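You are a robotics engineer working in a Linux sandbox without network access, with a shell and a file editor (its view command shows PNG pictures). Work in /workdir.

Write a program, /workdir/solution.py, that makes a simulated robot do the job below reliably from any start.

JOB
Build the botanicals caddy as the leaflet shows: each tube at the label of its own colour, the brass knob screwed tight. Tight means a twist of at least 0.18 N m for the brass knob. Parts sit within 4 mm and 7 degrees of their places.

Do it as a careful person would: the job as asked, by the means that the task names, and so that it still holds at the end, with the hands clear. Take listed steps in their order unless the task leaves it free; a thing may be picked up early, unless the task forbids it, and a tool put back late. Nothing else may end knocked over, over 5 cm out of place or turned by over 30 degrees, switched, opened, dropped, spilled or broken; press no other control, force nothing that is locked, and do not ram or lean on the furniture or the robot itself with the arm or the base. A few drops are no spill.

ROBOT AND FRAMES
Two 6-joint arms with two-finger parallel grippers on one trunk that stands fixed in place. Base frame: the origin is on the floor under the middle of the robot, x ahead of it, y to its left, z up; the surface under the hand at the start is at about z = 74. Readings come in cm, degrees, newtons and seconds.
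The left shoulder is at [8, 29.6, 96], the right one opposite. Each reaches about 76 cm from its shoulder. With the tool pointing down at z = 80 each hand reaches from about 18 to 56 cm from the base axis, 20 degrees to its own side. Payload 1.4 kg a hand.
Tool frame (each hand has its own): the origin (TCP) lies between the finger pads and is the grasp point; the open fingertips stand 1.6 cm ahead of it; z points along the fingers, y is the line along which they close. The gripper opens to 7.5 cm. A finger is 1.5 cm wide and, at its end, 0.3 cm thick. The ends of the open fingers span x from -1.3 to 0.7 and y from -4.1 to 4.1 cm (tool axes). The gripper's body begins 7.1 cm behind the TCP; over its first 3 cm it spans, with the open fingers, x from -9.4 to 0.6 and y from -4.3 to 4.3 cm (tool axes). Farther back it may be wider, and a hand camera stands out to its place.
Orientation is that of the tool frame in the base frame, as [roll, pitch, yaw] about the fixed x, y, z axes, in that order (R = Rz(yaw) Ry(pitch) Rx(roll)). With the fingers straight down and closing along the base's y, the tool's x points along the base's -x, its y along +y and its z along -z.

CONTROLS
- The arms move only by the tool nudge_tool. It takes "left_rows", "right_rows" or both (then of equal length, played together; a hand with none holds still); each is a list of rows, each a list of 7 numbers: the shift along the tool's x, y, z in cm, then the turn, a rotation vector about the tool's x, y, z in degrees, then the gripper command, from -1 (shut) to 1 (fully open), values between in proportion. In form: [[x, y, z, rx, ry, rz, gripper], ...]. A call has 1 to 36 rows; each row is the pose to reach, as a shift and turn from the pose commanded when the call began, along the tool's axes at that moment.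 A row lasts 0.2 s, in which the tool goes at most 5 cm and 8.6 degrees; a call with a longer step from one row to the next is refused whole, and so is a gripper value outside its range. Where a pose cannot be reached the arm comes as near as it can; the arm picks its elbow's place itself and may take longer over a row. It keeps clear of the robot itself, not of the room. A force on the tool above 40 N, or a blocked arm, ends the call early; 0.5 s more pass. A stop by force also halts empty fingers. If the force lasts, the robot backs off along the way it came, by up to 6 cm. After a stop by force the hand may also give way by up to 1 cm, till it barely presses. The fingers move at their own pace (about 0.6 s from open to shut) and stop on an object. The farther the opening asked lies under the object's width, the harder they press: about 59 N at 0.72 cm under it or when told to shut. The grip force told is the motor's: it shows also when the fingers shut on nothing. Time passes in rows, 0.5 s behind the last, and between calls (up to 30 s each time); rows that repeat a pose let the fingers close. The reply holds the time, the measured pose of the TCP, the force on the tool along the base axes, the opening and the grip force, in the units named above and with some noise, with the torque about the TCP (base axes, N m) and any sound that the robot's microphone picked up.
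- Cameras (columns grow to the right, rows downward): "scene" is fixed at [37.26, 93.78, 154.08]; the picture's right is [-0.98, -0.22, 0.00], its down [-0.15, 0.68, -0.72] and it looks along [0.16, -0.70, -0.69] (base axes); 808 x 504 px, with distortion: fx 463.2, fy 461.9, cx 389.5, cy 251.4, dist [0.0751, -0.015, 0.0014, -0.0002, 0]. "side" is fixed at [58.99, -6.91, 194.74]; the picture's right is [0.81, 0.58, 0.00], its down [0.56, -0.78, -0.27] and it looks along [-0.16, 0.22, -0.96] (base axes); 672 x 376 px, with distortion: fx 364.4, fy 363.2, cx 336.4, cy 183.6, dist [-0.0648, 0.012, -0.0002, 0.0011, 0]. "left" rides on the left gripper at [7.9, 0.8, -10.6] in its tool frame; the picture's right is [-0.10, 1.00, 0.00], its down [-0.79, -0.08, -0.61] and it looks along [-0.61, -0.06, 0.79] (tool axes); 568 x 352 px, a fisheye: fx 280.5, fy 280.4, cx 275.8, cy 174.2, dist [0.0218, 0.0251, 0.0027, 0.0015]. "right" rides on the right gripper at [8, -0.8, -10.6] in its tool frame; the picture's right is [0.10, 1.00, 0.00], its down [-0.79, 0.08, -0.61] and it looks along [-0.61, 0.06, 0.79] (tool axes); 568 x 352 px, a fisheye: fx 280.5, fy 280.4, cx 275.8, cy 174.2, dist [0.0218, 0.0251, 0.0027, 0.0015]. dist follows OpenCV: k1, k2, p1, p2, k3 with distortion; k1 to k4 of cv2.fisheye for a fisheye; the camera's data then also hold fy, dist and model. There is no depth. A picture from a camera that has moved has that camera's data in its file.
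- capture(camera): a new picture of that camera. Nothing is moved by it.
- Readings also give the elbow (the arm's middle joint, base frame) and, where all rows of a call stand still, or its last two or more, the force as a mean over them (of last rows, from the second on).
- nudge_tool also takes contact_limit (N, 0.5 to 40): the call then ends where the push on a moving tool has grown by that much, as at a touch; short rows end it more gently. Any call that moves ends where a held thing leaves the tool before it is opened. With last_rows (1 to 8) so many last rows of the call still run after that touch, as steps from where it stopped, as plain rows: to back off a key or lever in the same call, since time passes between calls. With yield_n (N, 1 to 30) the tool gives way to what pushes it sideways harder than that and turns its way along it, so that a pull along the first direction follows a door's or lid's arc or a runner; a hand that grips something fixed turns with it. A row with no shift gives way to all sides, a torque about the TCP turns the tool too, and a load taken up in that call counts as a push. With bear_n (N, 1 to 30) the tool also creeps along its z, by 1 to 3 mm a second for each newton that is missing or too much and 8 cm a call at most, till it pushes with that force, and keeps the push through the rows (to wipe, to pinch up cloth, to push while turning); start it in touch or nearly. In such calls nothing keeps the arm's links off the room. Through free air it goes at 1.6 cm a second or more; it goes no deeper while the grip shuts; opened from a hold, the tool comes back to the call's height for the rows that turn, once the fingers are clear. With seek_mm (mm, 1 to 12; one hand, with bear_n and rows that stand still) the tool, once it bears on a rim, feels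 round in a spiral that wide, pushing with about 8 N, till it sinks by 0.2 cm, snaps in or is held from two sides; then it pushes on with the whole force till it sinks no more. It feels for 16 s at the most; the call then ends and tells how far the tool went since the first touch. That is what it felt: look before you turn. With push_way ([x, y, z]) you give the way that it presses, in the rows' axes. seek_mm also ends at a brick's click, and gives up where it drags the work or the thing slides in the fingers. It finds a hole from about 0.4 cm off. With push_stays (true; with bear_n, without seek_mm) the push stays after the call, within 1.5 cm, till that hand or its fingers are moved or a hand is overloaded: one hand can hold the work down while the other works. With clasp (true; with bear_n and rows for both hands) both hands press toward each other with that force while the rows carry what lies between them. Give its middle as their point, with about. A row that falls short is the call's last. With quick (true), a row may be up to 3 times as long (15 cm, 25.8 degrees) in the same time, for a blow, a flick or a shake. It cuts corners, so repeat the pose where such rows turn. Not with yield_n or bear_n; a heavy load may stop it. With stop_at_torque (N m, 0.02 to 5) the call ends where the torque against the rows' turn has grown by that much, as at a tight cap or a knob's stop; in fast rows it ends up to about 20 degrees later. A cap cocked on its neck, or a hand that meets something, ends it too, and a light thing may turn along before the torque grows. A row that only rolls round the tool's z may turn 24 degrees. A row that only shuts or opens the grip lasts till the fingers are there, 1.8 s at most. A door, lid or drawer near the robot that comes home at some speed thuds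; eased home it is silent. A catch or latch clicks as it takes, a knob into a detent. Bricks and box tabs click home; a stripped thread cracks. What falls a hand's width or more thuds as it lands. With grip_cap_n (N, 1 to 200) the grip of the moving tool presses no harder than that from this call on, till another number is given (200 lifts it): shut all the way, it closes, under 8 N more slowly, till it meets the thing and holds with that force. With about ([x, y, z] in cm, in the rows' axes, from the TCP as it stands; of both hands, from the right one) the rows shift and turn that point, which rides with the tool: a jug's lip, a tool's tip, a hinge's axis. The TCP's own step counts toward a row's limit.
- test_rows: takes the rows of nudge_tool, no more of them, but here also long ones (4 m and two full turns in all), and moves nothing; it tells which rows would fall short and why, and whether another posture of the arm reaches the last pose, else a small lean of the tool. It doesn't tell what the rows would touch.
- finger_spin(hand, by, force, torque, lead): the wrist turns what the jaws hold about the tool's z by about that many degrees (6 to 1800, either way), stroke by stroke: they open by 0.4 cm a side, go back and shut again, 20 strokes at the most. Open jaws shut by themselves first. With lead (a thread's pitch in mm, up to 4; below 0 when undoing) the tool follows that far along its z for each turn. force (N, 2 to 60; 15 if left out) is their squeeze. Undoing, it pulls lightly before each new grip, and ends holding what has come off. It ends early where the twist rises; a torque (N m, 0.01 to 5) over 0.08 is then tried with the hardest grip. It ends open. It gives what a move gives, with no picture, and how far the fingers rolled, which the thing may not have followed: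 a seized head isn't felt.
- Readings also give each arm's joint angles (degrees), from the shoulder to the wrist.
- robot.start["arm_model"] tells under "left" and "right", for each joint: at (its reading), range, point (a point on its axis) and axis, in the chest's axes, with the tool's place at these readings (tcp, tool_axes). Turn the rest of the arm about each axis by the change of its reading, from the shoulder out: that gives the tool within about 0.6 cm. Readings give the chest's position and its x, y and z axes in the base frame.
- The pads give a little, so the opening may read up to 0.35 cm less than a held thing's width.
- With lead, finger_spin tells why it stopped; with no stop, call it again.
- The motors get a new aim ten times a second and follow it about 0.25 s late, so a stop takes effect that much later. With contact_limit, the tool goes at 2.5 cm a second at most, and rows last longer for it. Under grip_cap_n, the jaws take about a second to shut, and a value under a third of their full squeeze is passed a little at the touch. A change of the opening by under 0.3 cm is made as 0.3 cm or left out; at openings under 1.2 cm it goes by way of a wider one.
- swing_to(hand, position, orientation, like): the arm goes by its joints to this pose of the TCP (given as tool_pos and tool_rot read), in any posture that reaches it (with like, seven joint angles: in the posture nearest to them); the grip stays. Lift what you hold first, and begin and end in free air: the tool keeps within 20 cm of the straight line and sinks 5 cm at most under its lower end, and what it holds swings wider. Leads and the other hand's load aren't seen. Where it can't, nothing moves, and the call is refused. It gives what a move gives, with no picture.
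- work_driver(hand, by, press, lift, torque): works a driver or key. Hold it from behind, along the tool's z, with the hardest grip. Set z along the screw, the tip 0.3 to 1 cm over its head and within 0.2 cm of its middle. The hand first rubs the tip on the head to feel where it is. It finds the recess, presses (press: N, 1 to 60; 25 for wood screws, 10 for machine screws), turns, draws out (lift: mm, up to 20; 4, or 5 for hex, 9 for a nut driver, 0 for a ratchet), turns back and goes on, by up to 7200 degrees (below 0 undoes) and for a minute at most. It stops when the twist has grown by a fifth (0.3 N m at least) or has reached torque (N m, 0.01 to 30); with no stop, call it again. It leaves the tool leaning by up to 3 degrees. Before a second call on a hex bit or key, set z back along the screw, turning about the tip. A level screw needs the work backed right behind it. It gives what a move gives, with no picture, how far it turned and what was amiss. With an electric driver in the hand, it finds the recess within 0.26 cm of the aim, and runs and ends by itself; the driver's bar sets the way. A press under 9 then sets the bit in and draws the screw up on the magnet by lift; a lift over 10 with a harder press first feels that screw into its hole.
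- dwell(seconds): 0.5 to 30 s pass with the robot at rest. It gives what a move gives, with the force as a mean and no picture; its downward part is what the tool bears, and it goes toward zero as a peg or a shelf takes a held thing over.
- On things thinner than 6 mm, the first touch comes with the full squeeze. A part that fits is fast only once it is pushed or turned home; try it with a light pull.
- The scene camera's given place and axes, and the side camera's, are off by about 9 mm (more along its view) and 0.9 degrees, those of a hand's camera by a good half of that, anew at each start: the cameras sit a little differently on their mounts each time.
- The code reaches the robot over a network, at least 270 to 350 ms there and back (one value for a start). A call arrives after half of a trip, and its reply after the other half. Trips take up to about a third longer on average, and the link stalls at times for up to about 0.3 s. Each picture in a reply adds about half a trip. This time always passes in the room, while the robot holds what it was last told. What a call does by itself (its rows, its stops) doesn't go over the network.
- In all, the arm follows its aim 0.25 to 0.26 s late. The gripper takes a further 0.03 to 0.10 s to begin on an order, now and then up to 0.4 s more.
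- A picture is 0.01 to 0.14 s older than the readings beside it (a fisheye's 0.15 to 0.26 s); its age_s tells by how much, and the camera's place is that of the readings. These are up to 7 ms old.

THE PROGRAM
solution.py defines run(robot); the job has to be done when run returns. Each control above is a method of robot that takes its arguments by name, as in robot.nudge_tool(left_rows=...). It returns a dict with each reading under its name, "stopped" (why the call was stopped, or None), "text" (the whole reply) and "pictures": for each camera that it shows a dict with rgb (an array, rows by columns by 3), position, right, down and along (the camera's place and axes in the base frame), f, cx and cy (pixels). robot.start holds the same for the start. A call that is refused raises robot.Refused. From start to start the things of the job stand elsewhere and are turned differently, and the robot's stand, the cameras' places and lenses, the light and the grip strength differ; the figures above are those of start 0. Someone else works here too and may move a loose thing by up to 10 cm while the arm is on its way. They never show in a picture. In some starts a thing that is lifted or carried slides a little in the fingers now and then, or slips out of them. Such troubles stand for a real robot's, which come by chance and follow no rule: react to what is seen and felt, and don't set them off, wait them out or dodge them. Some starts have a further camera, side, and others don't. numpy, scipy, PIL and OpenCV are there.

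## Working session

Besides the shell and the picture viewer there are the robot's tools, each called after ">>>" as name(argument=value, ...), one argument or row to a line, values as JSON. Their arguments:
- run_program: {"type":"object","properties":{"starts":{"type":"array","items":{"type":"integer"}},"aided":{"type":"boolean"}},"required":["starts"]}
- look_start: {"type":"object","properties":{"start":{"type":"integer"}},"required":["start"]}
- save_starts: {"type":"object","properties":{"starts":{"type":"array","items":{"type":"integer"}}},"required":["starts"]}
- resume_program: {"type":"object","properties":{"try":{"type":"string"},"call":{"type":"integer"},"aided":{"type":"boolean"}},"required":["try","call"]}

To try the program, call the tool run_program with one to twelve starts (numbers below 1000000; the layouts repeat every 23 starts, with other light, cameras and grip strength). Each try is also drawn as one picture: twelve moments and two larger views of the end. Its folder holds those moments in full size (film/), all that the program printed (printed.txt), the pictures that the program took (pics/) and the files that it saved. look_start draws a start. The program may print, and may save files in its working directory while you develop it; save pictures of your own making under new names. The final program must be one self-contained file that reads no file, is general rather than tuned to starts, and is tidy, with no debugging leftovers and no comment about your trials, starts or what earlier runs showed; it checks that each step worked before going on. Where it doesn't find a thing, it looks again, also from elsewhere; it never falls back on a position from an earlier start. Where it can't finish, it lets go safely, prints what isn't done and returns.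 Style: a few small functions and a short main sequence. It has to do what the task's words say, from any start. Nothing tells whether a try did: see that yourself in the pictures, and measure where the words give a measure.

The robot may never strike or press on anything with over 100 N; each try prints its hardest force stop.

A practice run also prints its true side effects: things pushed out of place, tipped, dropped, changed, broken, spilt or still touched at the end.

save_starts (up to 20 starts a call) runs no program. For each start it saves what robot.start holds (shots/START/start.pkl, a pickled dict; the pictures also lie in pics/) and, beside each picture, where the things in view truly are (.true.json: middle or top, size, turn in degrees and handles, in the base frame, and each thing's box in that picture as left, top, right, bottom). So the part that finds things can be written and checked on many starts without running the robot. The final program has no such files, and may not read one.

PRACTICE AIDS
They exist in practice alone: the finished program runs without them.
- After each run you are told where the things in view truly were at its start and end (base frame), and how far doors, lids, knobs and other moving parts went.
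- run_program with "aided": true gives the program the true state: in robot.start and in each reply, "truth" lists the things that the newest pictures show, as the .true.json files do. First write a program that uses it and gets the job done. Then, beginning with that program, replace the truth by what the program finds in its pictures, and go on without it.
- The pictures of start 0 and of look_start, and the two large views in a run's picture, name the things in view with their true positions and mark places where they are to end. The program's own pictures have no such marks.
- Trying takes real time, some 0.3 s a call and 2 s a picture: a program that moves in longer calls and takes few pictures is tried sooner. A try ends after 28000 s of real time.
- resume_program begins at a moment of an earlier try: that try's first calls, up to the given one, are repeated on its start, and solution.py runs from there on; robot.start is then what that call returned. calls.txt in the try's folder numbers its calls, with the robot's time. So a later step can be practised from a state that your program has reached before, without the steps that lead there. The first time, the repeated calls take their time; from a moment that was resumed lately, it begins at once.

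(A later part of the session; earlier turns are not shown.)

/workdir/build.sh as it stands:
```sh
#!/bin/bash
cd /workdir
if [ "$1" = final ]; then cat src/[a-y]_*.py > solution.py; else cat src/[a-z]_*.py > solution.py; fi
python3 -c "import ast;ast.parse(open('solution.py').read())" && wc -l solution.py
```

```bash
cd /workdir && cat src/d_vision.py src/e_world.py
```

```text
# ---------------------------------------------------------------- seeing

TABLE_TOP = np.arange(16, 86, 0.4)[:, None] + 1j * np.arange(-56, 68, 0.4)
STIFFNESS = 0.15  # matched edges that an error of one standard deviation has to gain
SEEN = 0.28  # the share of its edges that a part has to show
PLAIN = 22  # the evidence with which one view is enough
CHANCE = np.random.default_rng(0)


def sample(field, pixels):
    pixels = np.atleast_2d(pixels).astype(np.complex64)
    return cv2.remap(field, pixels.real.copy(), pixels.imag.copy(), cv2.INTER_LINEAR)


def twists(frame):
    """How a frame shifts and turns, in the base frame, with each of the errors."""
    errors, back = frame.belief.mean, inv(frame.pose())
    columns = np.zeros((6, len(errors)))
    for index in frame.slots():
        change = frame.pose(errors + 1e-4 * (np.arange(len(errors)) == index)) @ back * 1e4
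        columns[:, index] = change[(0, 1, 2, 2, 0, 1), (3, 3, 3, 1, 2, 0)]
    return columns


class View:
    """One picture. Pixels are complex numbers: column + 1j * row."""

    def __init__(self, camera, picture):
        self.camera, self.lens = camera, picture
        self.image = cv2.GaussianBlur(np.asarray(picture["rgb"], np.float32), (0, 0), 0.6)
        slope = (cv2.Sobel(self.image, -1, 1, 0) + 1j * cv2.Sobel(self.image, -1, 0, 1)) / 8
        tensor = (slope ** 2).sum(2)
        tensor /= abs(tensor) + 12 + 4 * np.median(abs(tensor))
        self.grain = np.dstack([tensor.real, tensor.imag])
        table = self.pixels(raised(TABLE_TOP[::8, ::8].ravel(), TABLE))
        shades = sample(self.image, table[self.shows(table)] if self.shows(table).any() else table)[0] + 1
        plain = np.ptp(shades, axis=1) / shades.max(1) + 0.5 * (abs(shades[:, 1] - 150) > 75)
        self.grey = np.median(shades[plain <= max(plain.min(), 0.25)], 0)
        self.hsv = cv2.cvtColor(self.image / self.grey, cv2.COLOR_RGB2HSV)
        self.hsv[..., 0] = (self.hsv[..., 0] + 180) % 360 - 180

    def pixels(self, points):
        points = carry(inv(self.camera.pose()), points)
        lens, k, spot = self.lens, np.r_[self.lens.get("dist", ()), np.zeros(5)], flat(points) + 1e-9
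        angle = np.arctan2(abs(spot), points[..., Z])
        if lens.get("model") == "fisheye":
            spot *= angle * np.polyval([*k[3::-1], 1], np.minimum(angle, 1.3) ** 2) / abs(spot)
        else:
            spot *= np.tan(np.minimum(angle, 1.4)) / abs(spot)
            square, skew = np.minimum(abs(spot) ** 2, 2), k[3] + 1j * k[2]
            spot *= np.polyval([k[4], k[1], k[0], 1], square) + 2 * (spot * skew.conjugate()).real
            spot += skew * square
        return spot.real * lens["f"] + lens["cx"] + 1j * (spot.imag * lens.get("fy", lens["f"]) + lens["cy"])

    def tint(self, colour, fade=1.0):
        """Where the picture has this colour, perhaps faded."""
        low, high = np.multiply(COLOURS[colour][::2], (1, fade, fade ** 3)), COLOURS[colour][1::2]
        return np.float32(cv2.inRange(self.hsv, tuple(low), high) > 0)

    def shows(self, pixels):
        rows, columns = self.image.shape[:2]
        return (abs(pixels.real - columns / 2) < columns / 2 - 5) & (abs(pixels.imag - rows / 2) < rows / 2 - 5)

    def trace(self, outline):
        """An outline's pixels, its pieces' extents, and how the pixels move as it shifts and turns."""
        points, extents = outline[:, :3], outline[:, 3:]
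        pixels, *nudged = self.pixels(points + 0.01 * np.eye(4, 3, -1)[:, None])
        slopes = (nudged - pixels).T * 100
        return pixels, (slopes * extents).sum(1), np.c_[slopes, np.cross(points, slopes)]

    def match(self, pixels, normals, blur=0.5):
        """How well the picture's edges run along each of these pixels, from -1 to 1."""
        return (flat(sample(cv2.GaussianBlur(self.grain, (0, 0), blur), pixels)) / normals ** 2).real

    def search(self, pixels, normals, motion, weights, stain):
        """The likeliest step, in standard deviations of each motion, that lays the pixels on edges
        and the stain on its colour."""
        some = slice(0, None, len(pixels) // 300 + 1)
        pixels, normals, motion, weights = pixels[some], normals[some], motion[some], weights[some] * some.step
        sizes, modes = np.linalg.eigh((motion.conj().T @ motion).real / len(pixels))
        sizes, modes, best = np.sqrt(abs(sizes[:-9:-1])) + 1e-3, modes.T[:-9:-1], np.zeros((1, 8))
        radius = sizes[0]
        while radius > 0.45:
            count, blur = 3000 if radius > 4 else 600, max(radius / 5, 0.7)
            spread = np.minimum(radius / sizes, 1)
            tries = best[np.arange(count) % len(best)] * np.sqrt(1 - spread ** 4)
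            tries = np.r_[best, tries + CHANCE.normal(0, 1.4 * spread, tries.shape)]
            score = self.match(pixels + tries @ (modes @ motion.T), normals, blur) @ weights * np.hypot(1, blur)
            if stain:
                score += weights.sum() * stain.contrast(tries @ modes)
            best = tries[np.argsort(STIFFNESS * (tries ** 2).sum(1) - score)[:40]]
            radius *= 0.65
        return best[0] @ modes

    def edges(self, pixels, normals, reach):
        """How far along each normal the next clear edge lies, and whether there is one."""
        steps = np.arange(-reach - 1, reach + 1.1, 0.25)
        strip = sample(self.image, pixels[:, None] + normals[:, None] * steps)
        slope, steps = norm(strip[:, 6:] - strip[:, :-6], axis=2), steps[4:-4]
        before, here, after = slope[:, :-2], slope[:, 1:-1], slope[:, 2:]
        peaks = np.where((here >= before) & (here > after) & (here > 7), here / (1 + (2 * steps / reach) ** 2), 0)
        pick = np.arange(len(pixels)), peaks.argmax(1)
        fine = (before - after)[pick] / np.minimum((before - 2 * here + after)[pick], -1e-6) / 8
        return steps[pick[1]] + fine.clip(-0.2, 0.2), peaks[pick] > 0


class Stain:
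    """Spots in a view that lie on a part's coloured drums or round about them."""
    SPOTS = np.sqrt(np.linspace(0, 1, 200)) * np.exp(2.4j * np.arange(200))

    def __init__(self, world, view, part, effect):
        camera, painted = view.camera.pose(), part.shape.drums[part.shape.painted:]
        eye, bottom, top = camera[:3, 3], painted[0][1], painted[-1][2]
        spots = raised(self.SPOTS * (np.hypot(max(painted)[0], (top - bottom) / 2) * 1.2 + 0.4), 0)
        spots = carry(part.pose(), (0, 0, (bottom + top) / 2)) + spots @ camera[:3, :3].T
        clear, on = world.in_sight(view, spots, part), part.hides(eye, 2 * spots - eye, part.shape.painted)
        self.on, self.around = (zone / max(zone.sum(), 20) for zone in (clear & on, clear & ~on))
        self.pixels, _, motion = view.trace(np.c_[spots, spots])
        self.motion, self.tint = motion @ effect, view.tint(part.colour, 0.7)

    def contrast(self, steps):
        """By how much more the colour shows on the part than around it, after each of these steps."""
        return sample(self.tint, self.pixels + steps @ self.motion.T) @ (self.on - self.around)

    def bare(self, step):
        """The share of the part that is seen to lack its colour."""
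        return (1 - sample(self.tint, self.pixels + self.motion @ step)[0]) @ self.on


# How a part may shift and turn unseen: on the table, in the fingers, in its seat, out of its seat.
NUDGE = np.array([0.5, 0.5, 0, 0, 0, 2.5])
SLIDE = np.array([0.6, 0.12, 0.6, 1.25, 6, 1.25])
WOBBLE = np.array([0.03, 0.03, 0, 0.2, 0.2, 1.5])
JOLT = np.array([0.5, 0.5, 0.5, 4, 4, 2.5])
SWIVEL = 8  # how far the plate may turn on the rod, leaning the tubes with it
CAMERA_DOUBT = (1.0, 1.0, 1.5, 0.9, 0.9, 0.9)
HOLDER_FLOOR, HOLDER_TOP = 0.6, 2.6


class World:
    """The arms, cameras and parts, and the looking that keeps the belief about them true."""

    def __init__(self, robot):
        self.robot, self.belief = robot, Belief()
        self.arms = {side: Arm(robot, side, self.belief) for side in ("left", "right")}
        self.cameras = {}
        for name, picture in robot.start["pictures"].items():
            pose, arm = shift(*picture["position"]), self.arms.get(name)
            axes = np.transpose([picture["right"], picture["down"], picture["along"]])
            pose[:3, :3] = Rotation.from_matrix(axes).as_matrix()
            if arm:
                self.cameras[name] = Frame(self.belief, inv(arm.pose()) @ pose, np.full(6, 0.5), arm)
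            else:
                self.cameras[name] = Frame(self.belief, pose, CAMERA_DOUBT)
        self.base = Part(self.belief, "base", BASE, "marble")
        self.plate = Part(self.belief, "guide plate", PLATE, "bamboo")
        self.sleeves = [Part(self.belief, "sleeve", SLEEVE, "walnut") for _ in range(2)]
        self.tubes = [Part(self.belief, colour + " tube", TUBE, colour) for colour in LABELS]
        self.knob = Part(self.belief, "knob", KNOB, "brass")
        self.parts = [self.base, self.plate, *self.tubes, *self.sleeves, self.knob]
        self.holders = []  # points on the holders that the tubes come in

    def other(self, arm):
        return self.arms["right" if arm.side == "left" else "left"]

    def known(self):
        return [part for part in self.parts if part.located()]

    def riders(self, part):
        return [other for other in self.known() if other.parent is part]

    def capture(self, *names):
        """Let the arms settle, read both, and take a picture with each of these cameras."""
        reply = self.robot.dwell(seconds=0.5)
        for arm in self.arms.values():
            arm.read(reply)
        return [View(self.cameras[name], self.robot.capture(camera=name)["pictures"][name]) for name in names]

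    def capture_all(self):
        return self.capture(*sorted(self.cameras, key=lambda name: name in self.arms))

    def forget_fixed_cameras(self):
        for camera in self.cameras.values():
            if not camera.parent:
                camera.put(camera.anchor, CAMERA_DOUBT)

    def in_sight(self, view, points, but=None):
        eye, clear = view.camera.pose()[:3, 3], view.shows(view.pixels(points))
        for thing in [*self.arms.values(), *self.known()]:
            if thing is not but:
                clear[clear] = ~thing.hides(eye, points[clear])
        return clear

    def outline(self, view, parts):
        """The visible edges of these parts, and for each point the number of its part."""
        edges = [part.outline((inv(part.pose()) @ view.camera.pose())[:3, 3]) for part in parts]
        owners = np.repeat(range(len(parts)), [len(rows) for rows in edges])
        edges = np.vstack([np.c_[carry(part.pose(), rows[:, :3]), rows[:, 3:] @ part.pose()[:3, :3].T]
                           for part, rows in zip(parts, edges)])
        clear = self.in_sight(view, edges[:, :3]) | isinstance(parts[0], Fingers)
        return edges[clear], owners[clear]

    def fit(self, view, parts):
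        """Fit the parts together to the view; the belief takes the fit in only where it is good.

        Tells the weight of the evidence from matching edges and colour, or zero.
        """
        prior, cov = self.belief.state
        sizes, modes = np.linalg.eigh(cov)
        root = (modes * np.sqrt(abs(sizes)))[:, sizes > 1e-8]
        effects = (np.array([twists(part) for part in parts]) - twists(view.camera)) @ root
        resting = parts[0] in self.parts[1:] and parts[0].parent in (None, self.base)
        stain = resting and Stain(self, view, parts[0], effects[0])
        for reach in (None, 3.5, 2.5, 2.0, 1.5):
            outline, owners = self.outline(view, parts)
            if len(outline) < 15:
                break
            pixels, extents, motion = view.trace(outline)
            normals, scale = 1j * np.exp(1j * np.angle(extents)), abs(motion[:, :3]).mean(1)
            weights = abs(extents) / np.sqrt(40 + np.bincount(owners, abs(extents)))[owners]
            motion = np.vstack([motion[owners == index] @ effect for index, effect in enumerate(effects)])
            if reach is None:
                step = view.search(pixels, normals, motion, weights, stain)
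            else:
                offsets, found = view.edges(pixels, normals, reach)
                slopes = (motion / normals[:, None]).real
                trust = weights * found / (1 + (2.5 * offsets / reach) ** 2) / (0.4 + 0.02 * scale) ** 2
                spread = inv(np.eye(len(step)) + slopes.T * trust @ slopes)
                step = spread @ (slopes.T * trust) @ (offsets + slopes @ step)
            self.belief.mean = prior + root @ step
        else:
            paint, contrast = (min(3 - 3 * stain.bare(step), 1), stain.contrast(step)[0]) if stain else (1, 0)
            evidence = view.match(pixels, normals)[0] @ weights * paint - STIFFNESS * step @ step
            if evidence >= SEEN * weights.sum() + 0.5:
                self.belief.cov = root @ spread @ root.T
                return evidence + weights.sum() * max(contrast, 0)
        self.belief.mean = prior
        return 0

    def loosen(self, part, share):
        """Allow for so much of the ways in which a part and what sits on it may have moved."""
        if part.parent is None:
            part.doubt(share * part.level(NUDGE))
        elif part.parent is self.base:
            part.doubt(share * JOLT)
        else:
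            part.parent.doubt(share * SLIDE)
        swivel = np.zeros(len(self.belief.mean))
        for rider in self.riders(part):
            self.belief.fade(rider.slot[3:], 1 - share, 1.5 * share * rider.freedom[3:])
            rider.doubt(WOBBLE)
            swivel[rider.slot[3:]] = np.r_[-rider.anchor[:2, 3] / RING, rider is self.plate] @ rider.anchor[:3, :3]
        self.belief.cov = self.belief.cov + np.outer(swivel, swivel) * (share * SWIVEL) ** 2

    def track(self, views, part):
        """Follow a part and what sits on it, still or shifted a little, and tell whether it is seen."""
        before, tries = self.belief.state, []
        for share, handicap, order in ((0.04, 0, 1), (1, 2, 1), (1, 2, -1))[:len(views) + 1]:
            self.belief.state = before
            self.loosen(part, share)
            if evidence := sum(self.fit(view, [part, *self.riders(part)]) for view in views[::order]):
                tries.append((evidence - handicap, self.belief.state))
        _, self.belief.state = max(tries, key=lambda entry: entry[0], default=(0, before))
        return bool(tries)

    def look(self, cameras, *parts):
        """Take pictures and follow these parts in them."""
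        views = self.capture(*cameras)
        for part in parts:
            if not self.track(views, part):
                raise Trouble(f"the {part.name} is not where it should be")
        return views

    def ground(self, part):
        """The height of what the part may rest on, all over the table."""
        heights = np.full(TABLE_TOP.shape, TABLE)
        for disc in (self.base, self.plate):
            if part.last is not None and not part.shape.hole and disc.located():
                (radius, _, top), centre = disc.shape.drums[0], disc.pose()[:3, 3]
                heights[abs(TABLE_TOP - flat(centre)) < radius] = centre[Z] + top
        return heights

    def patches(self, views, part, height):
        """Places of the lone patches of the part's colour, so high over the ground."""
        radius, level, votes = max(part.shape.drums)[0], raised(TABLE_TOP, self.ground(part) + height), 0
        steps = np.arange(-int(2.5 * radius + 8), int(2.5 * radius + 9)) * 0.4
        beyond = abs(steps[:, None] + 1j * steps) - radius
        inside, around = (np.float32(zone) / zone.sum() for zone in (beyond < 0, abs(beyond - 2.2) < 1))
        for view in views:
            patch, grey = (sample(view.tint(colour), view.pixels(level)) for colour in (part.colour, "grey"))
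            lone = (cv2.filter2D(patch, -1, inside) - 1.8 * cv2.filter2D(patch, -1, around)).clip(0, 1)
            votes += lone * (1 if part.shape is TUBE else cv2.filter2D(grey, -1, around) ** 2)
        if part.last is not None:
            votes *= np.exp(-abs(TABLE_TOP - flat(part.last[:, 3])) / 60)
        for _ in range(6):
            peak = np.unravel_index(votes.argmax(), votes.shape)
            if votes[peak] > 0.08:
                yield level[peak]
            votes[abs(TABLE_TOP - TABLE_TOP[peak]) < radius + 1] = 0

    def guesses(self, views, part):
        """Pose, doubt and parent for each way that the part may rest; once lost, it may have fallen."""
        marker, lift = (self.plate, STACK[1]) if self.plate.parent is part else (part, 0)
        radius, bottom, top = max(marker.shape.drums)
        mark, fallen = lift + (bottom + top) / 2, part.last is not None and part is not self.base
        sigma = np.array((2, 2, 0.05, 0.05, 0.05, 12) if part.shape.hole else (0.6, 0.6, 0.05, 0.3, 0.3, 12))
        sigma += fallen * JOLT * (1, 1, 1, 1, 1, 0)
        ahead = 0 if part.last is None else bearing(part.last[:, X])
        postures = [(mark + HOLDER_FLOOR * (part.shape is TUBE), 0,
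                     (ahead, ahead - SECTOR / 3, ahead + SECTOR / 3) if part.shape.hole else [0])]
        if fallen and part is self.plate:
            postures.append((3, 18, range(0, 360, 45)))
        elif fallen:
            postures.append((radius, 90, range(90, 270 if part.shape is SLEEVE else 450, 30)))
        if fallen and part is self.knob:
            postures.append((2 * part.middle[Z] - mark, 180, [0]))
        for height, pitch, headings in postures:
            for spot in self.patches(views, marker, height):
                for heading in headings:
                    yield shift(*spot) @ turn(Z, heading) @ turn(Y, pitch) @ shift(z=-mark), sigma, None
        if fallen and part.seat is not None and self.base.located():
            yield part.seat, sigma * (0.1, 0.1, 0.5, 0.5, 0.5, 1), self.base

    def crowded(self, part):
        """Whether the part would stand on the table where another one does."""
        middle = carry(part.pose(), part.middle)
        return part.skin()[:, Z].min() < TABLE + 1.2 and any(
            abs(flat(carry(other.pose(), other.middle) - middle)) < other.shape.drums[0][0] + 0.7
            for other in self.known() if other is not part and other.parent is None)

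    def find(self, views, part):
        """Look for the part all over the table; it is found where two views or a close one show it."""
        part.lose()
        before, best = self.belief.state, (0, None, None, self.belief.state)
        pivot = np.eye(6)
        pivot[(X, Y), (4, 3)] = np.radians((-part.shape.grip, part.shape.grip))
        for guess, sigma, parent in list(self.guesses(views, part)):
            self.belief.state = before
            part.put(guess, parent=parent)
            part.doubt(part.level(sigma))
            self.belief.mix(part.slot, pivot)
            near = sorted(views, key=lambda view: norm((view.camera.pose() - part.pose())[:, 3]))
            matches = [match for view in near if (match := self.fit(view, [part]))]
            seen = len(matches) > 1 or sum(matches) > PLAIN
            if seen and sum(matches) > best[0] and (parent or not self.crowded(part)):
                best = sum(matches), guess, parent, self.belief.state
        _, part.anchor, part.parent, self.belief.state = best
        if part is self.base and part.anchor is not None and not self.read_labels(views):
            part.anchor = None

    def read_labels(self, views):
        """Turn the base's axes so that its wells lie at the labels in their order, if these are clear."""
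        strip = np.add.outer((8.1, 8.55, 9.0), 1j * np.linspace(-2, 2, 9)).ravel()
        spots = carry(self.base.pose(), raised(np.outer(WELLS / RING, strip).ravel(), BASE_TOP))
        tints = 0
        for view in views:
            hue, depth, _ = cv2.cvtColor(sample(view.image, view.pixels(spots)) / view.grey, cv2.COLOR_RGB2HSV)[0].T
            tints += (np.exp(1j * np.radians(hue)) * depth * self.in_sight(view, spots)).reshape(len(WELLS), -1).mean(1)
        wanted = np.exp(1j * np.radians([np.mean(COLOURS[colour][:2]) for colour in LABELS]))
        votes = [np.vdot(wanted - wanted.mean(), np.roll(tints, -step)).real for step in range(len(WELLS))]
        self.base.renumber(np.argmax(votes))
        return max(votes) > 1.3 * sorted(votes)[-2] + 0.1

    def clutter(self, *but):
        """Points on the parts and holders, and under the plate's overhang."""
        overhang = [self.plate.skin() - (0, 0, drop) for drop in (1.5, 3) if self.plate in self.riders(self.base)]
        return np.vstack([part.skin() for part in self.known() if part not in but] + overhang + self.holders)

    def obstacles(self, arm, *but):
        """Points on everything that this arm has to keep clear of, with room around the other hand."""
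        around = np.array(box(range(-12, 13, 2), range(-10, 11, 2), range(-28, 5, 2)))
        around = around[abs(hand_gaps(around, OPEN) - 1.5) < 1]
        return np.r_[carry(self.other(arm).pose(), around), self.clutter(*but)]
```

```bash
cd /workdir && cat src/f_job.py
```

```text
# ---------------------------------------------------------------- looking around

# Places for a hand to look from: ahead of, outward from and above its shoulder, heading, tilt.
LOOKOUTS = ((22, 2, 1, -12, 12), (26, -8, 6, -15, 32), (20, -10, -2, -35, 0), (26, 14, 4, 5, 24))
# Places to see the caddy from: heading, tilt, distance from the rod, height over the table.
BEARINGS = ((35, 25, 20, 24), (10, 40, 14, 19), (75, 20, 10, 24), (35, 35, 6, 19))
WATCH = (68, 35, 18, 18.5)


def by_price(entries):
    return sorted(entries, key=lambda entry: entry[0])


def cheapest(entries):
    return by_price(entries)[0]


def hand_pose(heading, tilt):
    """The tool with its pads at the origin, tilted from straight down toward the heading."""
    return turn(Z, heading) @ turn(Y, 180 - tilt) @ inv(PAD)


def go_lookout(arm, place=LOOKOUTS[0]):
    ahead, out, above, heading, tilt = place
    spot = arm.shoulder + (ahead, out * arm.outward, above)
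    arm.travel(arm.overhead(shift(*spot) @ hand_pose(heading * arm.outward, tilt)))


def clear_view(world, place=LOOKOUTS[0]):
    """Bring both hands to a lookout; an arm that is blocked tries again after the other one."""
    left, right = world.arms.values()
    try:
        go_lookout(left, place)
    except Trouble:
        go_lookout(right, place)
        go_lookout(left, place)
    else:
        go_lookout(right, place)


def go_watch(world, arm, place=WATCH):
    heading, tilt, distance, height = place
    distance += min(len(arm.balks), 4)
    spot = shift(*world.base.pose()[:3, 3]) @ turn(Z, -heading * arm.outward) @ shift(-distance, 0, height)
    goal = arm.overhead(spot @ hand_pose(0, tilt))
    if norm((goal - arm.pose())[:, 3]) > 2:
        arm.opening = OPEN
        arm.travel(goal)


def require(*parts):
    for part in parts:
        if not part.located():
            raise Trouble(f"the {part.name} is nowhere to be seen")


def survey(world, parts):
    """Check that these parts are where they were, and look from several places for those that aren't."""
    for step in range(len(LOOKOUTS)):
        clear_view(world, LOOKOUTS[(step + len(world.arms["left"].balks) // 2) % len(LOOKOUTS)])
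        views = world.capture_all()
        for part in parts:
            if not (part.located() and world.track(views, part)):
                world.find(views, part)
        if all(part.located() for part in parts):
            return
        world.forget_fixed_cameras()


def inspect(world, part):
    """Tell from near by how a short part lies."""
    spot = carry(part.pose(), part.middle)
    arm = min(world.arms.values(), key=lambda arm: norm(spot - arm.shoulder))
    obstacles, ahead = world.obstacles(arm), shift(*spot) @ turn(Z, bearing(spot - arm.shoulder))
    poses = [(height + tilt / 10, ahead @ turn(Z, heading) @ shift(-3, 0, height) @ hand_pose(0, tilt))
             for heading, tilt, height in box(range(-60, 61, 30), (10, 30, 50), (6, 10, 14, 18))]
    cost, pose = cheapest((price + arm.strain(pose, OPEN, obstacles, 3), pose) for price, pose in poses)
    if cost < np.inf:
        arm.opening = OPEN
        arm.travel(pose)
        arm.balks.append(arm.joints)
        world.find(world.capture_all(), part)
        go_lookout(arm)


def take_bearing(world, arm, place):
    """Look at the base from one more place, to learn the errors of the arm and its camera."""
    require(world.base)
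    go_watch(world, arm, place)
    world.look([arm.side], world.base)


def take_stock(world):
    survey(world, world.parts)
    require(world.base, *world.sleeves)
    world.holders = [circle(radius, TABLE + HOLDER_TOP, flat(tube.pose()[:, 3]))[::3, :3]
                     for tube in world.tubes if tube.located() for radius in (1.5, 2.8)]


def get_bearings(world):
    for side, arm in world.arms.items():
        view = View(world.cameras[side], world.robot.start["pictures"][side])
        world.fit(view, [Fingers(world.belief, np.eye(4), parent=arm)])
    survey(world, [world.base])
    for arm in world.arms.values():
        for place in BEARINGS:
            persist(world, world.base, take_bearing, arm, place)
        go_lookout(arm)
    persist(world, world.base, take_stock)


def free_hand(arm):
    """Give up a load that has slipped out, and open fingers that are shut without one."""
    if arm.load and arm.width < EMPTY:
        arm.load.lose()
        arm.load = None
    if not arm.load and not arm.opening:
        arm.grip(5)


def recover(world, part):
    """Find out what has changed since a step with this part failed."""
    for arm in world.arms.values():
        arm.balks.append(arm.joints)
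        free_hand(arm)
    if part.loose() and not part.upright():
        part.lose()
    held = [arm.load for arm in world.arms.values()]
    survey(world, [other for other in world.parts if (other is part or not other.parent) and other not in held])
    if part.loose() and part.shape in (SLEEVE, KNOB):
        inspect(world, part)


def persist(world, part, step, *details):
    """Do a step with a part; where it fails, look around and try again."""
    for arm in world.arms.values():
        arm.balks.clear()
    for attempt in range(10):
        try:
            if attempt:
                recover(world, part)
            return step(world, *details)
        except (Trouble, LinAlgError, world.robot.Refused) as trouble:
            print(f"Looking again: {trouble}.")
    raise Trouble(f"there is no getting on with the {part.name}")


# ---------------------------------------------------------------- choosing grasps

Goal = namedtuple("Goal", "price pose rise")
HOVER = 4  # how high over a grasp the hand stops for its first look


def grasps(part):
    """Ways to hold the part, in its own axes: a price, and the tool's pose before and after it shuts.

    Fingertips alone hold worst. A fallen part may also be taken askew, by its body or by its ends.
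    """
    tilts, skews = range(0, 71, 5), [0]
    spots = [(0, shift(z=part.shape.grip) @ spin) for spin in SPINS[:len(SPINS) // len(part.spins)]]
    if not part.upright():
        tilts, skews = (*range(-150, -30, 15), *range(45, 71, 5), *range(75, 151, 15)), (0, -25, 25)
        spots += [(15, shift(z=4 + 2 * end) if part.shape is TUBE else shift(*part.middle) @ turn(X, 90 * end))
                  for end in (-1, 1)]
    hands = [(55 * back ** 2 + min(abs(tilt - 35) / 20, 3) ** 2, hand_pose(0, tilt) @ shift(z=-back))
             for tilt in tilts for back in (0, 0.45, 0.85)]
    return by_price((price + extra + abs(skew) / 3, spot @ turn(X, skew) @ hand, spot @ hand)
                    for price, hand in hands for extra, spot in spots for skew in skews)


def seats(world, part):
    """The poses in which the part fits its place."""
    return [Goal(0, world.base.pose() @ part.seat @ spin, part.mouths[0][1] + 1)
            for spin in part.spins if world.base.located()]


def free_spots(arm, clutter):
    """The freest spots of the table inward, ahead and outward of the arm, each with a price."""
    for side in (-55, -25, 5):
        ways = np.exp(1j * arm.outward * np.radians(side + np.arange(-15, 16, 5)))
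        spots = flat(arm.shoulder) + np.outer((30, 35, 40), ways).ravel()
        room = abs(spots[:, None] - flat(clutter)).min(1)
        yield (20 / room.max()) ** 2, shift(*raised(spots[room.argmax()], TABLE))


def rests(world, part):
    """Poses on the table, priced by how hard an arm would find it to seat the part from there."""
    clutter, slanted, goals = world.clutter(part), shift(z=part.shape.grip) @ hand_pose(0, 55), []
    for arm in world.arms.values():
        seating = best_goal(arm, part, slanted, seats(world, part), clutter, 30)[0]
        for price, spot in free_spots(arm, clutter):
            goals += [Goal(price, spot @ spin, 3) for spin in SPINS if part.shape is not TUBE]
            for heading in () if part.shape.hole else SPINS[::2]:
                lying = spot @ heading @ turn(Y, 90) @ shift(-part.girth / 2, 0, -part.middle[Z])
                taking = min(arm.strain(lying @ slanted, gape(part, slanted), clutter, HOVER), 30)
                goals += [Goal(price + taking + seating, lying @ spin, 3) for spin in SPINS[::3]]
    return by_price(goals)


def best_goal(arm, part, grasp, goals, obstacles, limit=np.inf):
    """The cost and pose of the goal that is easiest with this grasp, with no finger under the part."""
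    best = (limit, None)
    for price, pose, rise in goals:
        if price < best[0] and abs((pose @ grasp)[Z, Y]) < 0.5:
            best = cheapest([best, (price + arm.strain(pose @ grasp, part.girth + 1, obstacles, rise), pose)])
    return best


def gape(part, grasp):
    """How wide the fingers open for this grasp."""
    return round(part.girth + 2.2 + 2 * abs(grasp[Z, Y]), 1)


def plan(arm, part, goals, obstacles, limit=np.inf):
    """The cost of the best grasp for both taking the part and bringing it to a goal, and that grasp."""
    start, best = part.pose(), (limit, None)
    for price, grasp, held in grasps(part):
        if price < best[0]:
            cost, spin = cheapest((price + arm.strain(start @ spin @ grasp, gape(part, grasp), obstacles, HOVER), spin)
                                  for spin in part.spins)
            if cost < best[0]:
                rest, goal = best_goal(arm, part, held, goals, obstacles, best[0] - cost)
                if goal is not None:
                    best = cost + rest, spin @ grasp
    return best


def destination(world, arm, kind):
    """The pose of this kind that is easiest for the held part and turns it little, or None."""
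    part = arm.load
    goals = [Goal(price + norm(to_step(inv(part.pose()) @ pose)[3:]) / 90, pose, rise)
             for price, pose, rise in kind(world, part)]
    return best_goal(arm, part, arm.grasp(), goals, world.obstacles(arm, part))[1]


def urgency(world, arm, tube, tubes):
    """How much harder this tube would be to put in last than now; the far wells go first."""
    if not tube.located():
        return -np.inf
    goals = seats(world, tube)
    others = [other.skin(world.base.pose() @ other.seat) for other in tubes if other is not tube]
    last = plan(arm, tube, goals, np.vstack([world.clutter(*tubes), *others]))[0]
    now = plan(arm, tube, goals, world.clutter(tube))[0]
    return min(last, 200) - now + norm(goals[0].pose[:3, 3] - arm.shoulder)


# ---------------------------------------------------------------- moving the parts

PROBES = [shift(*reach * turn(Z, 137 * step)[:3, X]) for step, reach in enumerate((0, 0, 0.2, 0.2, 0.2, 0.3, 0.3, 0.3))]


def pick_up(world, arm, part, grasp):
    """Close in on the part, looking on the way, take it and draw it out."""
    cameras = [arm.side] if part.upright() else sorted(world.cameras, key=lambda name: name == arm.side)
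    arm.opening = gape(part, grasp)
    arm.travel(shift(z=HOVER) @ part.pose() @ grasp)
    world.look(cameras, part)
    arm.move(shift(z=1.5) @ part.pose() @ grasp)
    world.look(cameras, part)
    if not arm.move(part.pose() @ grasp, 0.4):
        raise Trouble(f"the hand doesn't get to the {part.name}")
    arm.trim(arm.hold, (part.pose() @ grasp @ PAD)[:3, 3], 0.15)
    way_out = (part.pose() if part.upright() else np.eye(4))[:3, Z] * (6 if part.parent else 3)
    arm.take(part)
    arm.move(shift(*way_out) @ arm.pose(), 0.5)


def fetch(world, first, part):
    """Pick the part up to seat it, or to lay it down better first, and tell which arm has it."""
    detour = 100 if part.upright() else 1 + len(first.balks) / 3
    best = (np.inf, None, None)
    for price, goals, arm in ((0, seats, first), (3, seats, world.other(first)),
                              (5, rests, first), (6, rests, world.other(first))):
        if price * detour < best[0]:
            cost, grasp = plan(arm, part, goals(world, part), world.obstacles(arm, part), best[0] - price * detour)
            if grasp is not None:
                best = price * detour + cost, arm, grasp
    _, arm, grasp = best
    if arm is None:
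        raise Trouble(f"the {part.name} is out of reach")
    if arm is not first or (part.pose() - world.base.pose())[Y, 3] * arm.outward < 0:
        go_lookout(world.other(arm))
    pick_up(world, arm, part, grasp)
    return arm


def lower(arm, goal, height, pace, **options):
    """Move the held part to this height above the goal."""
    arm.move(shift(z=height) @ goal @ arm.grasp(), pace, **options)


def let_go(arm, anchor, parent=None):
    part, arm.load = arm.load, None
    arm.grip(arm.width + 1.1)
    arm.hold.put(PAD, parent=arm)
    part.put(anchor, (0.1, 0.1, 0.2, 1.5, 1.5, 2), parent)
    arm.move(shift(z=3) @ arm.pose(), 0.7)


def park(world, arm):
    """Put the held part on the table, to be taken with a better grasp."""
    goal = destination(world, arm, rests)
    if goal is None:
        goal = arm.origin
    arm.travel(shift(z=3) @ goal @ arm.grasp())
    lower(arm, goal, -0.1, 0.3, free=False)
    let_go(arm, goal)


def aim(guide, seat):
    """Where a seat lies as this part of the caddy has it."""
    return guide.pose() @ (inv(guide.anchor) if guide.parent else np.eye(4)) @ seat


def caught(part, goal, mouth):
    """Whether the part has stayed above this mouth or gone past its side."""
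    off = (part.pose() - goal)[:, 3]
    return off[Z] > mouth - 0.45 or abs(flat(off)) > 1.3


def stir(arm, goal, height):
    """Work a part that has caught on the rod's end back inward, since a blocked push slides it outward."""
    outward, time = flat(goal[:3, 3] - arm.shoulder), np.linspace(0, 1, 25)[1:]
    pull = -0.6 * outward / abs(outward) - flat((arm.load.pose() - goal)[:, 3])
    spots = pull * time + 0.25 * np.sin(np.pi * time) * np.exp(6j * np.pi * time)
    arm.follow([shift(*spot) @ goal @ arm.grasp() for spot in raised(spots, height)], free=False)


def enter(world, arm, seat, probe):
    """Lower the held part through its mouths and tell whether it went in; if not, lift it clear again."""
    part = arm.load
    guide, top = part.mouths[0]
    lower(arm, aim(guide, seat), top + 1.0, 0.6)
    world.look(world.arms, world.base, part)
    for guide, mouth in part.mouths:
        goal = probe @ aim(guide, seat)
        lower(arm, goal, mouth + 0.4, 0.3)
        arm.trim(part, goal[:3, 3], 0.05 if mouth == top else 0.1)
        lower(arm, goal, mouth - 1.4, 0.2, free=False)
        if part.shape is not TUBE and caught(part, goal, mouth):
            stir(arm, goal, mouth - 1.4)
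        for view in world.look(world.arms, world.base):
            world.fit(view, [part])
        if caught(part, goal, mouth):
            lower(arm, goal, top + 1.8, 0.5, free=False)
            return False
    return True


def set_down(world, arm):
    """Carry the held part to the caddy, put it in its seat and let go."""
    part = arm.load
    if (goal := destination(world, arm, seats)) is not None:
        arm.travel(arm.overhead(goal @ arm.grasp()))
        go_watch(world, world.other(arm))
        world.look(world.arms, world.base, part)
    if (goal := destination(world, arm, seats)) is None:
        park(world, arm)
        raise Trouble(f"the {part.name} needs another grasp")
    seat = inv(world.base.pose()) @ goal
    if not any(enter(world, arm, seat, probe) for probe in PROBES):
        raise Trouble(f"the {part.name} doesn't go in")
    lower(arm, world.base.pose() @ seat, 0, 0.6, free=False)
    let_go(arm, seat, world.base)
    world.look(world.arms, world.base, part)


def in_place(world, part):
    """Whether the part is seen upright and all the way down in its seat."""
    if part.parent is not world.base or not part.located():
        return False
    off = inv(world.base.pose() @ part.anchor) @ part.pose()
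    x, y, z = carry(off, part.middle) - part.middle
    return np.hypot(x, y) < 0.4 and z < 0.45 and off[Z, Z] > np.cos(np.radians(6))


def install(world, arm, part):
    require(world.base, part)
    if not in_place(world, part):
        holders = [hand for hand in world.arms.values() if hand.load]
        if not holders and abs(flat((world.other(arm).pose() - world.base.pose())[:, 3])) < 12:
            go_watch(world, world.other(arm))
        set_down(world, holders[0] if holders else fetch(world, arm, part))
    if not in_place(world, part):
        raise Trouble(f"the {part.name} doesn't sit right")


# ---------------------------------------------------------------- the base

WORKING_REACH = {"left": 66.5, "right": 63.5}  # how far from each shoulder the rod may stand


def way_nearer(world):
    """The shortest free way that brings the base within working reach, or zero if it is there."""
    ways = np.outer(np.arange(0, 13, 0.5), np.exp(1j * np.radians(range(90, 271, 10)))).ravel()
    spots = flat(world.base.pose()[:, 3]) + ways
    excess = sum((abs(spots - flat(arm.shoulder)) - WORKING_REACH[side]).clip(0) for side, arm in world.arms.items())
    room = abs(spots[:, None] - flat(world.clutter(world.base))).min(1) - BASE.drums[0][0]
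    return ways[np.argmin(abs(ways) + 3 * excess + 10 * (1 - room).clip(0))] if excess[0] > 1.5 else 0


def slide_base(world, way):
    """Take the base by its rod and draw it along the table."""
    rod, clutter = carry(world.base.pose(), (0, 0, BASE.grip)), world.clutter()
    clutter = clutter[abs(flat(clutter - rod)) > 1]
    holds = [(arm, shift(*rod) @ hand_pose(bearing(rod - arm.shoulder) + heading, tilt))
             for arm, heading, tilt in box(world.arms.values(), range(-30, 31, 10), range(45, 71, 5))]
    cost, arm, pose = cheapest((arm.strain(pose, OPEN, clutter) + arm.strain(way @ pose, OPEN, clutter), arm, pose)
                               for arm, pose in holds)
    if cost == np.inf:
        raise Trouble("the base is out of reach")
    arm.opening = OPEN
    arm.travel(pose)
    arm.grip(0)
    world.base.lose()
    arm.move(way @ arm.pose(), 0.4, free=False)
    arm.grip(OPEN)


def draw_near(world):
    """Slide the base nearer if it stands too far off to be worked on."""
    for _ in range(3):
        require(world.base)
        if way := way_nearer(world):
            slide_base(world, shift(way.real, way.imag))
            survey(world, world.parts)


# ---------------------------------------------------------------- the knob

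PITCH = 0.125
TIGHT = 0.35  # N m as read, which leaves more than the 0.18 asked for beyond the joints' friction


def widest_swing(world, arm):
    """The tilt and the run of headings, clockwise, with which the hand turns the knob far and with ease."""
    obstacles, best = world.obstacles(arm, world.knob), (0, {})
    obstacles = obstacles[abs(flat(obstacles - world.base.pose()[:3, 3])) > 2]
    centre = shift(*carry(world.base.pose(), (0, 0, THREAD_START + KNOB.grip)))
    for tilt in range(20, 66, 5):
        eases = {}
        for heading in bearing(centre[:3, 3] - arm.shoulder) + np.arange(55, -56, -5):
            strain = arm.strain(centre @ hand_pose(heading, tilt), world.knob.girth + 1.8, obstacles)
            eases = {**eases, heading: 10 - strain} if strain < 4 else {}
            best = max(best, (tilt, eases), key=lambda swing: sum(swing[1].values()))
    if len(best[1]) < 6:
        raise Trouble("there is no room to turn the knob")
    return best[0], list(best[1])


def stroke(arm, knob, swing):
    """Turn the knob through the swing unless it withstands the first bit; tell the angle, or else 0."""
    arm.move(swing[0])
    arm.trim(arm.hold, (swing[0] @ PAD)[:3, 3], 0.25)
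    arm.grip(0)
    held, start = abs(arm.width - knob.girth) < 0.4, arm.pose()
    pressed = [shift(z=-0.1) @ pose for pose in swing]
    begun = held and arm.follow(pressed[:4], free=False)
    firm = arm.twist() > TIGHT
    if begun and not firm:
        arm.follow(pressed[4:], free=False, stop_at_torque=TIGHT - 0.1)
    angle = abs(to_step(arm.pose() @ inv(start))[-1])
    arm.grip(knob.girth + 1.8)
    if not held:
        raise Trouble("the fingers missed the knob")
    return 0 if firm else angle


def tighten(world, arm):
    """Put the knob on and screw it down till it withstands two fresh grips in a row."""
    knob, angles = world.knob, []
    install(world, arm, knob)
    go_lookout(world.other(arm))
    tilt, headings = widest_swing(world, arm)
    arm.opening = knob.girth + 1.8
    arm.travel(shift(*carry(knob.pose(), (0, 0, KNOB.grip + 3))) @ hand_pose(headings[0], tilt))
    while angles[-2:] != [0, 0]:
        if len(angles) > 60:
            raise Trouble("the knob doesn't get tight")
        if len(angles) % 6 == 0:
            world.look([arm.side], world.base)
        centre = shift(*carry(world.base.pose() @ knob.anchor, (0, 0, KNOB.grip)))
        angles.append(stroke(arm, knob, [centre @ hand_pose(heading, tilt) for heading in headings]))
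        height = max(knob.anchor[Z, 3] - PITCH * angles[-1] / 360, STACK[3])
        knob.put(shift(z=height), (0.03, 0.03, 0.2, 0.3, 0.3, 0), world.base)
    arm.move(shift(z=3) @ arm.pose())
    world.look([arm.side], world.base)
    if (inv(world.base.pose()) @ knob.pose())[Z, 3] > STACK[3] + 0.4:
        raise Trouble("the knob isn't screwed home")


# ---------------------------------------------------------------- the job

def withdraw(world):
    """Take the hands away, putting down what they still hold."""
    for _ in range(3):
        try:
            for arm in sorted(world.arms.values(), key=lambda arm: bool(arm.load)):
                free_hand(arm)
                if arm.load:
                    park(world, arm)
                go_lookout(arm)
            return
        except (Trouble, world.robot.Refused) as trouble:
            print(f"While withdrawing: {trouble}.")


def stack_rod(world, arm):
    far, near = sorted(world.sleeves, key=lambda part: -norm(part.pose()[:3, 3] - arm.shoulder))
    for part, height in zip((far, world.plate, near), STACK):
        part.assign(shift(z=height), (world.base, ROD_TOP))
        persist(world, part, install, arm, part)


def fill_wells(world, arm):
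    """Put each tube in at its label; one that fails or is upset gets another turn after the others."""
    for tube, well in zip(world.tubes, WELLS):
        tube.assign(shift(well.real, well.imag, WELL_FLOOR),
                    (world.plate, STACK[1] + PLATE.drums[0][2]), (world.base, BASE_TOP))
    turns = dict.fromkeys(world.tubes, 0)
    while tubes := [tube for tube in world.tubes if not in_place(world, tube)]:
        tube = max(tubes, key=lambda tube: (-turns[tube], urgency(world, arm, tube, tubes)))
        turns[tube] += 1
        if turns[tube] > 2:
            raise Trouble(f"the {tube.name} doesn't get into its well")
        try:
            persist(world, tube, install, arm, tube)
        except Trouble:
            withdraw(world)


def fasten(world, arm):
    world.knob.assign(shift(z=THREAD_START), (world.base, ROD_TOP))
    persist(world, world.knob, tighten, arm)


def run(robot):
    world, undone = World(robot), ["tightening"]
    left, right = world.arms.values()
    try:
        get_bearings(world)
        persist(world, world.base, draw_near)
        stack_rod(world, left)
        fill_wells(world, right)
        fasten(world, left)
        undone.clear()
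    except (Trouble, robot.Refused) as trouble:
        print(f"Stopping: {trouble}.")
    withdraw(world)
    undone = [part.name for part in world.parts[1:] if not in_place(world, part)] + undone
    print(f"Not done: {', '.join(undone)}." if undone else "The caddy is built and its knob is tight.")
```

```bash
cd /workdir && cat src/z_dev.py; cat lg.sh; cat tmp/health.py; cat tmp/ed.py; cat tmp/exp_short.py; ls runs | tail -20
```

```text
# ================================================================ development logging
import pickle, sys, time, traceback
np.set_printoptions(suppress=True, precision=2, linewidth=200)
class Dev:
    out = None; ops = []; world = None; truth = []; t = 0; n = 0; replies = []; m = []; drop = 0; rng = np.random.default_rng(); dropped = {}
def log(*a): print('%4d %6.1f' % (Dev.n, Dev.t), *a, file=Dev.out, flush=True)
def stack():
    f = sys._getframe(2); L = []
    while f and f.f_code.co_name != 'run':
        if not f.f_code.co_name.startswith(('_', '<')) and f.f_code.co_name not in ('drive', 'follow', 'send', 'install'): L.append(f.f_code.co_name)
        f = f.f_back
    return '/'.join(L[::-1])
class Spy:
    def __init__(s, r): s.r = r; s.start = r.start; s.Refused = r.Refused
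    def __getattr__(s, name):
        def _call(**kw):
            if name == 'nudge_tool' and stack().endswith('set_down/travel'):
                side = [k for k in kw if k.endswith('rows')][0]; p = Dev.world.arms[side[:-5]].load; R = kw[side]
                if Dev.rng.random() < DROP.get(p.name.split()[-1], 0) and not Dev.dropped.get(p) and len(R) > 8:
                    k = Dev.rng.integers(1, len(R) - 3); Dev.dropped[p] = Dev.drop = 1; log('INJECTED DROP', p.name, k, len(R))
                    kw[side] = (R[:k] + [r[:6] + [0.3] for r in R[k:k + 3]] + [R[k + 2][:6] + [-1]])[:36]
            o = getattr(s.r, name)(**kw); Dev.n += 1; Dev.t = o.get('t', Dev.t)
            if Dev.drop: o['stopped'] = 'injected'; Dev.drop = 0
            if name == 'capture': note_truth(o)
            else: Dev.replies.append(o)
            return o
        return _call
DROP = {}
def note_truth(o):
    new = o.get('truth') or []
    Dev.truth = new + [t for t in Dev.truth if not any(t['name'] == u['name'] for u in new)]
def true_of(part):
    key = {'base': 'caddy base', 'guide plate': 'guide plate', 'knob': 'brass knob'}.get(part.name) or ('walnut sleeve' if 'sleeve' in part.name else part.colour + '-capped')
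    c = carry(part.pose(), (0, 0, {'knob': 3.55}.get(part.name, part.shape.drums[-1][2]) / 2))
    L = [t for t in Dev.truth if key in t['name']]
    return c, (min(L, key=lambda t: norm(c - t['centre'])) if L else None)
def describe(part):
    if part not in Dev.world.known(): return 'unknown'
    c, t = true_of(part); P = part.pose(); s = 'at %s tilt %.1f' % (c, np.degrees(np.arccos(min(P[2, 2], 1))))
    if t:
        e = c - t['centre']; b = Dev.world.base
        if part is not b and b.anchor is not None and true_of(b)[1]: e = e - true_of(b)[0] + true_of(b)[1]['centre']
        s += ' | err %s tt %s' % (e, t.get('tilt'))
        if part.shape.hole: s += ' yawerr %.1f' % ((bearing(P[:3, 0]) - t['yaw'] + 90 + SECTOR / 2) % SECTOR - SECTOR / 2)
    return s
_send = Arm.send
def _logged_send(self, commands, **kw):
    Dev.replies = []; where = stack(); aim = getattr(self, 'aim', None); self.aim = None
    try: return _send(self, commands, **kw)
    finally:
        o = self.reply; h = self.side
        e = '' if aim is None else 'miss %s q %s' % (chain(self.joints)[-1][:3, 3] - chain(aim)[-1][:3, 3], (self.joints - aim).round(1))
        log(h[0], where, len(commands), self.pose()[:3, 3].round(1), e, 'F', o[h + '_force'], o[h + '_moment'], 'w', o[h + '_width'])
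        ex = [l for r in Dev.replies for l in r['text'].split('\n') if not l.startswith(('t:', 'left_', 'right_', 'chest')) and 'joints allow a turn' not in l and 'stops so far' not in l and l.strip()]
        if ex or o['stopped']: log('   !!', o['stopped'], ex)
Arm.send = _logged_send
_drive = Arm.drive
def _logged_drive(self, aims, *a, **kw):
    self.aim = aims[-1]; return _drive(self, aims, *a, **kw)
Arm.drive = _logged_drive
_fit = World.fit
def _logged_fit(self, view, parts, *a, **kw):
    m = _fit(self, view, parts, *a, **kw); Dev.m.append('%.0f' % m); return m
World.fit = _logged_fit
_track = World.track
def _logged_track(self, views, part, *a, **kw):
    Dev.ops.append(('track', self.parts.index(part), stack()))
    Dev.m = []; ok = _track(self, views, part, *a, **kw); log('   track', part.name, 'ok' if ok else 'LOST', ' '.join(Dev.m), describe(part)); return ok
World.track = _logged_track
_find = World.find
def _logged_find(self, views, part, *a, **kw):
    Dev.ops.append(('find', self.parts.index(part)))
    def find(): return _find(self, views, part, *a, **kw)
    ok = find(); log('   find', part.name, describe(part)); return ok
World.find = _logged_find
_capture = World.capture
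def _logged_capture(self, *names):
    V = _capture(self, *names); Dev.ops.append(('capture', [(k, dict(v.lens, rgb=None)) for k, v in zip(names, V)], Dev.truth, Dev.n)); return V
World.capture = _logged_capture
_read = Arm.read
def _logged_read(self, r):
    if self.joints is not None: Dev.ops.append(('read', self.side, {k: v for k, v in r.items() if k.startswith(self.side)}))
    _read(self, r)
Arm.read = _logged_read
_take = Arm.take
def _logged_take(self, part): Dev.ops.append(('grab', self.side, Dev.world.parts.index(part))); _take(self, part)
Arm.take = _logged_take
def _logged_put(self, anchor, sigma=np.zeros(6), parent=None):
    if not stack().endswith(('find', 'take')) and 'find' not in stack(): Dev.ops.append(('put', Dev.world.parts.index(self), anchor, sigma, parent is not None))
    Frame.put(self, anchor, sigma, parent)
Part.put = _logged_put
_init = World.__init__
def _logged_init(self, robot): Dev.world = self; _init(self, robot)
World.__init__ = _logged_init
_plan = plan
def plan(arm, part, *a, **kw):
    r = _plan(arm, part, *a, **kw)
    if 'urgency' in stack(): return r
    log('PLAN', arm.side, part.name, 'cost %.1f' % r[0], '' if r[1] is None else 'tilt %.0f' % np.degrees(np.arctan2(-r[1][2, 0], -r[1][2, 2]))); return r
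def _trouble(self, *a): log('TROUBLE', *a)
Trouble.__init__ = _trouble
_run = run
def run(robot):
    Dev.out = open('log.txt', 'w'); Dev.ops = []; Dev.truth = []; Dev.n = 0; note_truth(robot.start); t0 = time.process_time()
    try: _run(Spy(robot))
    except Exception: log(traceback.format_exc()); print(traceback.format_exc()[-100:])
    finally:
        log('END cpu %.0f' % (time.process_time() - t0))
        pickle.dump((robot.start, Dev.ops), open('ops.pkl', 'wb'))
#!/bin/bash
# compact log view: lg.sh RUN [from to]
sed -E 's/ q \[[^]]*\]//; s/  */ /g; s/\[ /[/g; s/ \]/]/g; s/persist\///; s/set_down\///; s/build\///; s/fit_part\///; s/, /,/g; s/; the commanded pose.*//; s/\] \[-?[0-9.]+,-?[0-9.]+,(-?[0-9.]+)\] w/] \1 w/' runs/$1*/log.txt | awk -v a=${2:-0} -v b=${3:-9999} '$1>=a && $1<=b' | cut -c1-170
import sys,re,glob,ast,numpy as np
for f in sorted(glob.glob(f'/workdir/runs/{sys.argv[1]}/log.txt')):
    L=open(f).read().split('\n');F=[];tw=[];ev=[];ns=0
    for i,l in enumerate(L):
        m=re.search(r' F (\[.*?\]) (\[.*?\]) w',l)
        if m:
            a,b=map(ast.literal_eval,m.groups());w=l.split()[3];F.append((round(np.linalg.norm(a)),l.split()[0],'/'.join(w.split('/')[-3:])))
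            if w.endswith('stroke'): tw.append(b[2])
            ns+=w.endswith('stroke/move')
        if '!!' in l and 'torque' not in l: ev.append(l.split()[0]+' '+L[i-1].split()[3].split('persist/')[-1]+' '+l.split('!!')[1][:150])
    F.sort(reverse=True)
    print(f.split('/')[-2],'stir',sum('/stir' in l for l in L),'strokes',ns,'tw',tw[-3:],'LOST',sum('LOST' in l for l in L),'F',' '.join('%d@%s:%s'%x for x in F[:2]),L[-2].split()[-1])
    for e in ev[:8]: print('     ',e)
def sub(f,a,b,n=1):
    import glob
    f=glob.glob(f'/workdir/src/{f}_*.py')[0];s=open(f).read(); assert a in s,(f,a); open(f,'w').write(s.replace(a,b,n))
def cut(f,a,b,new):
    import glob
    f=glob.glob(f'/workdir/src/{f}_*.py')[0];s=open(f).read();i=s.index(a);j=s.index(b,i+1) if b else len(s);open(f,'w').write(s[:i]+new+s[j:])
def _run(robot):
    world = World(robot)
    left, right = world.arms.values()
    get_bearings(world)
    stack_rod(world, left)
    world.knob.assign(shift(z=THREAD_START), (world.base, ROD_TOP))
    persist(world, world.knob, install, left, world.knob)
    withdraw(world)
028_start306
028_start307
028_start308
028_start310
028_start312
028_start317
028_start318
028_start319
029_start355
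029_start359
029_start362
029_start378
029_start382
029_start385
029_start401
029_start405
029_start408
029_start424
029_start428
029_start431
```

```bash
cd /workdir && ./build.sh
```

```text
1559 solution.py
```

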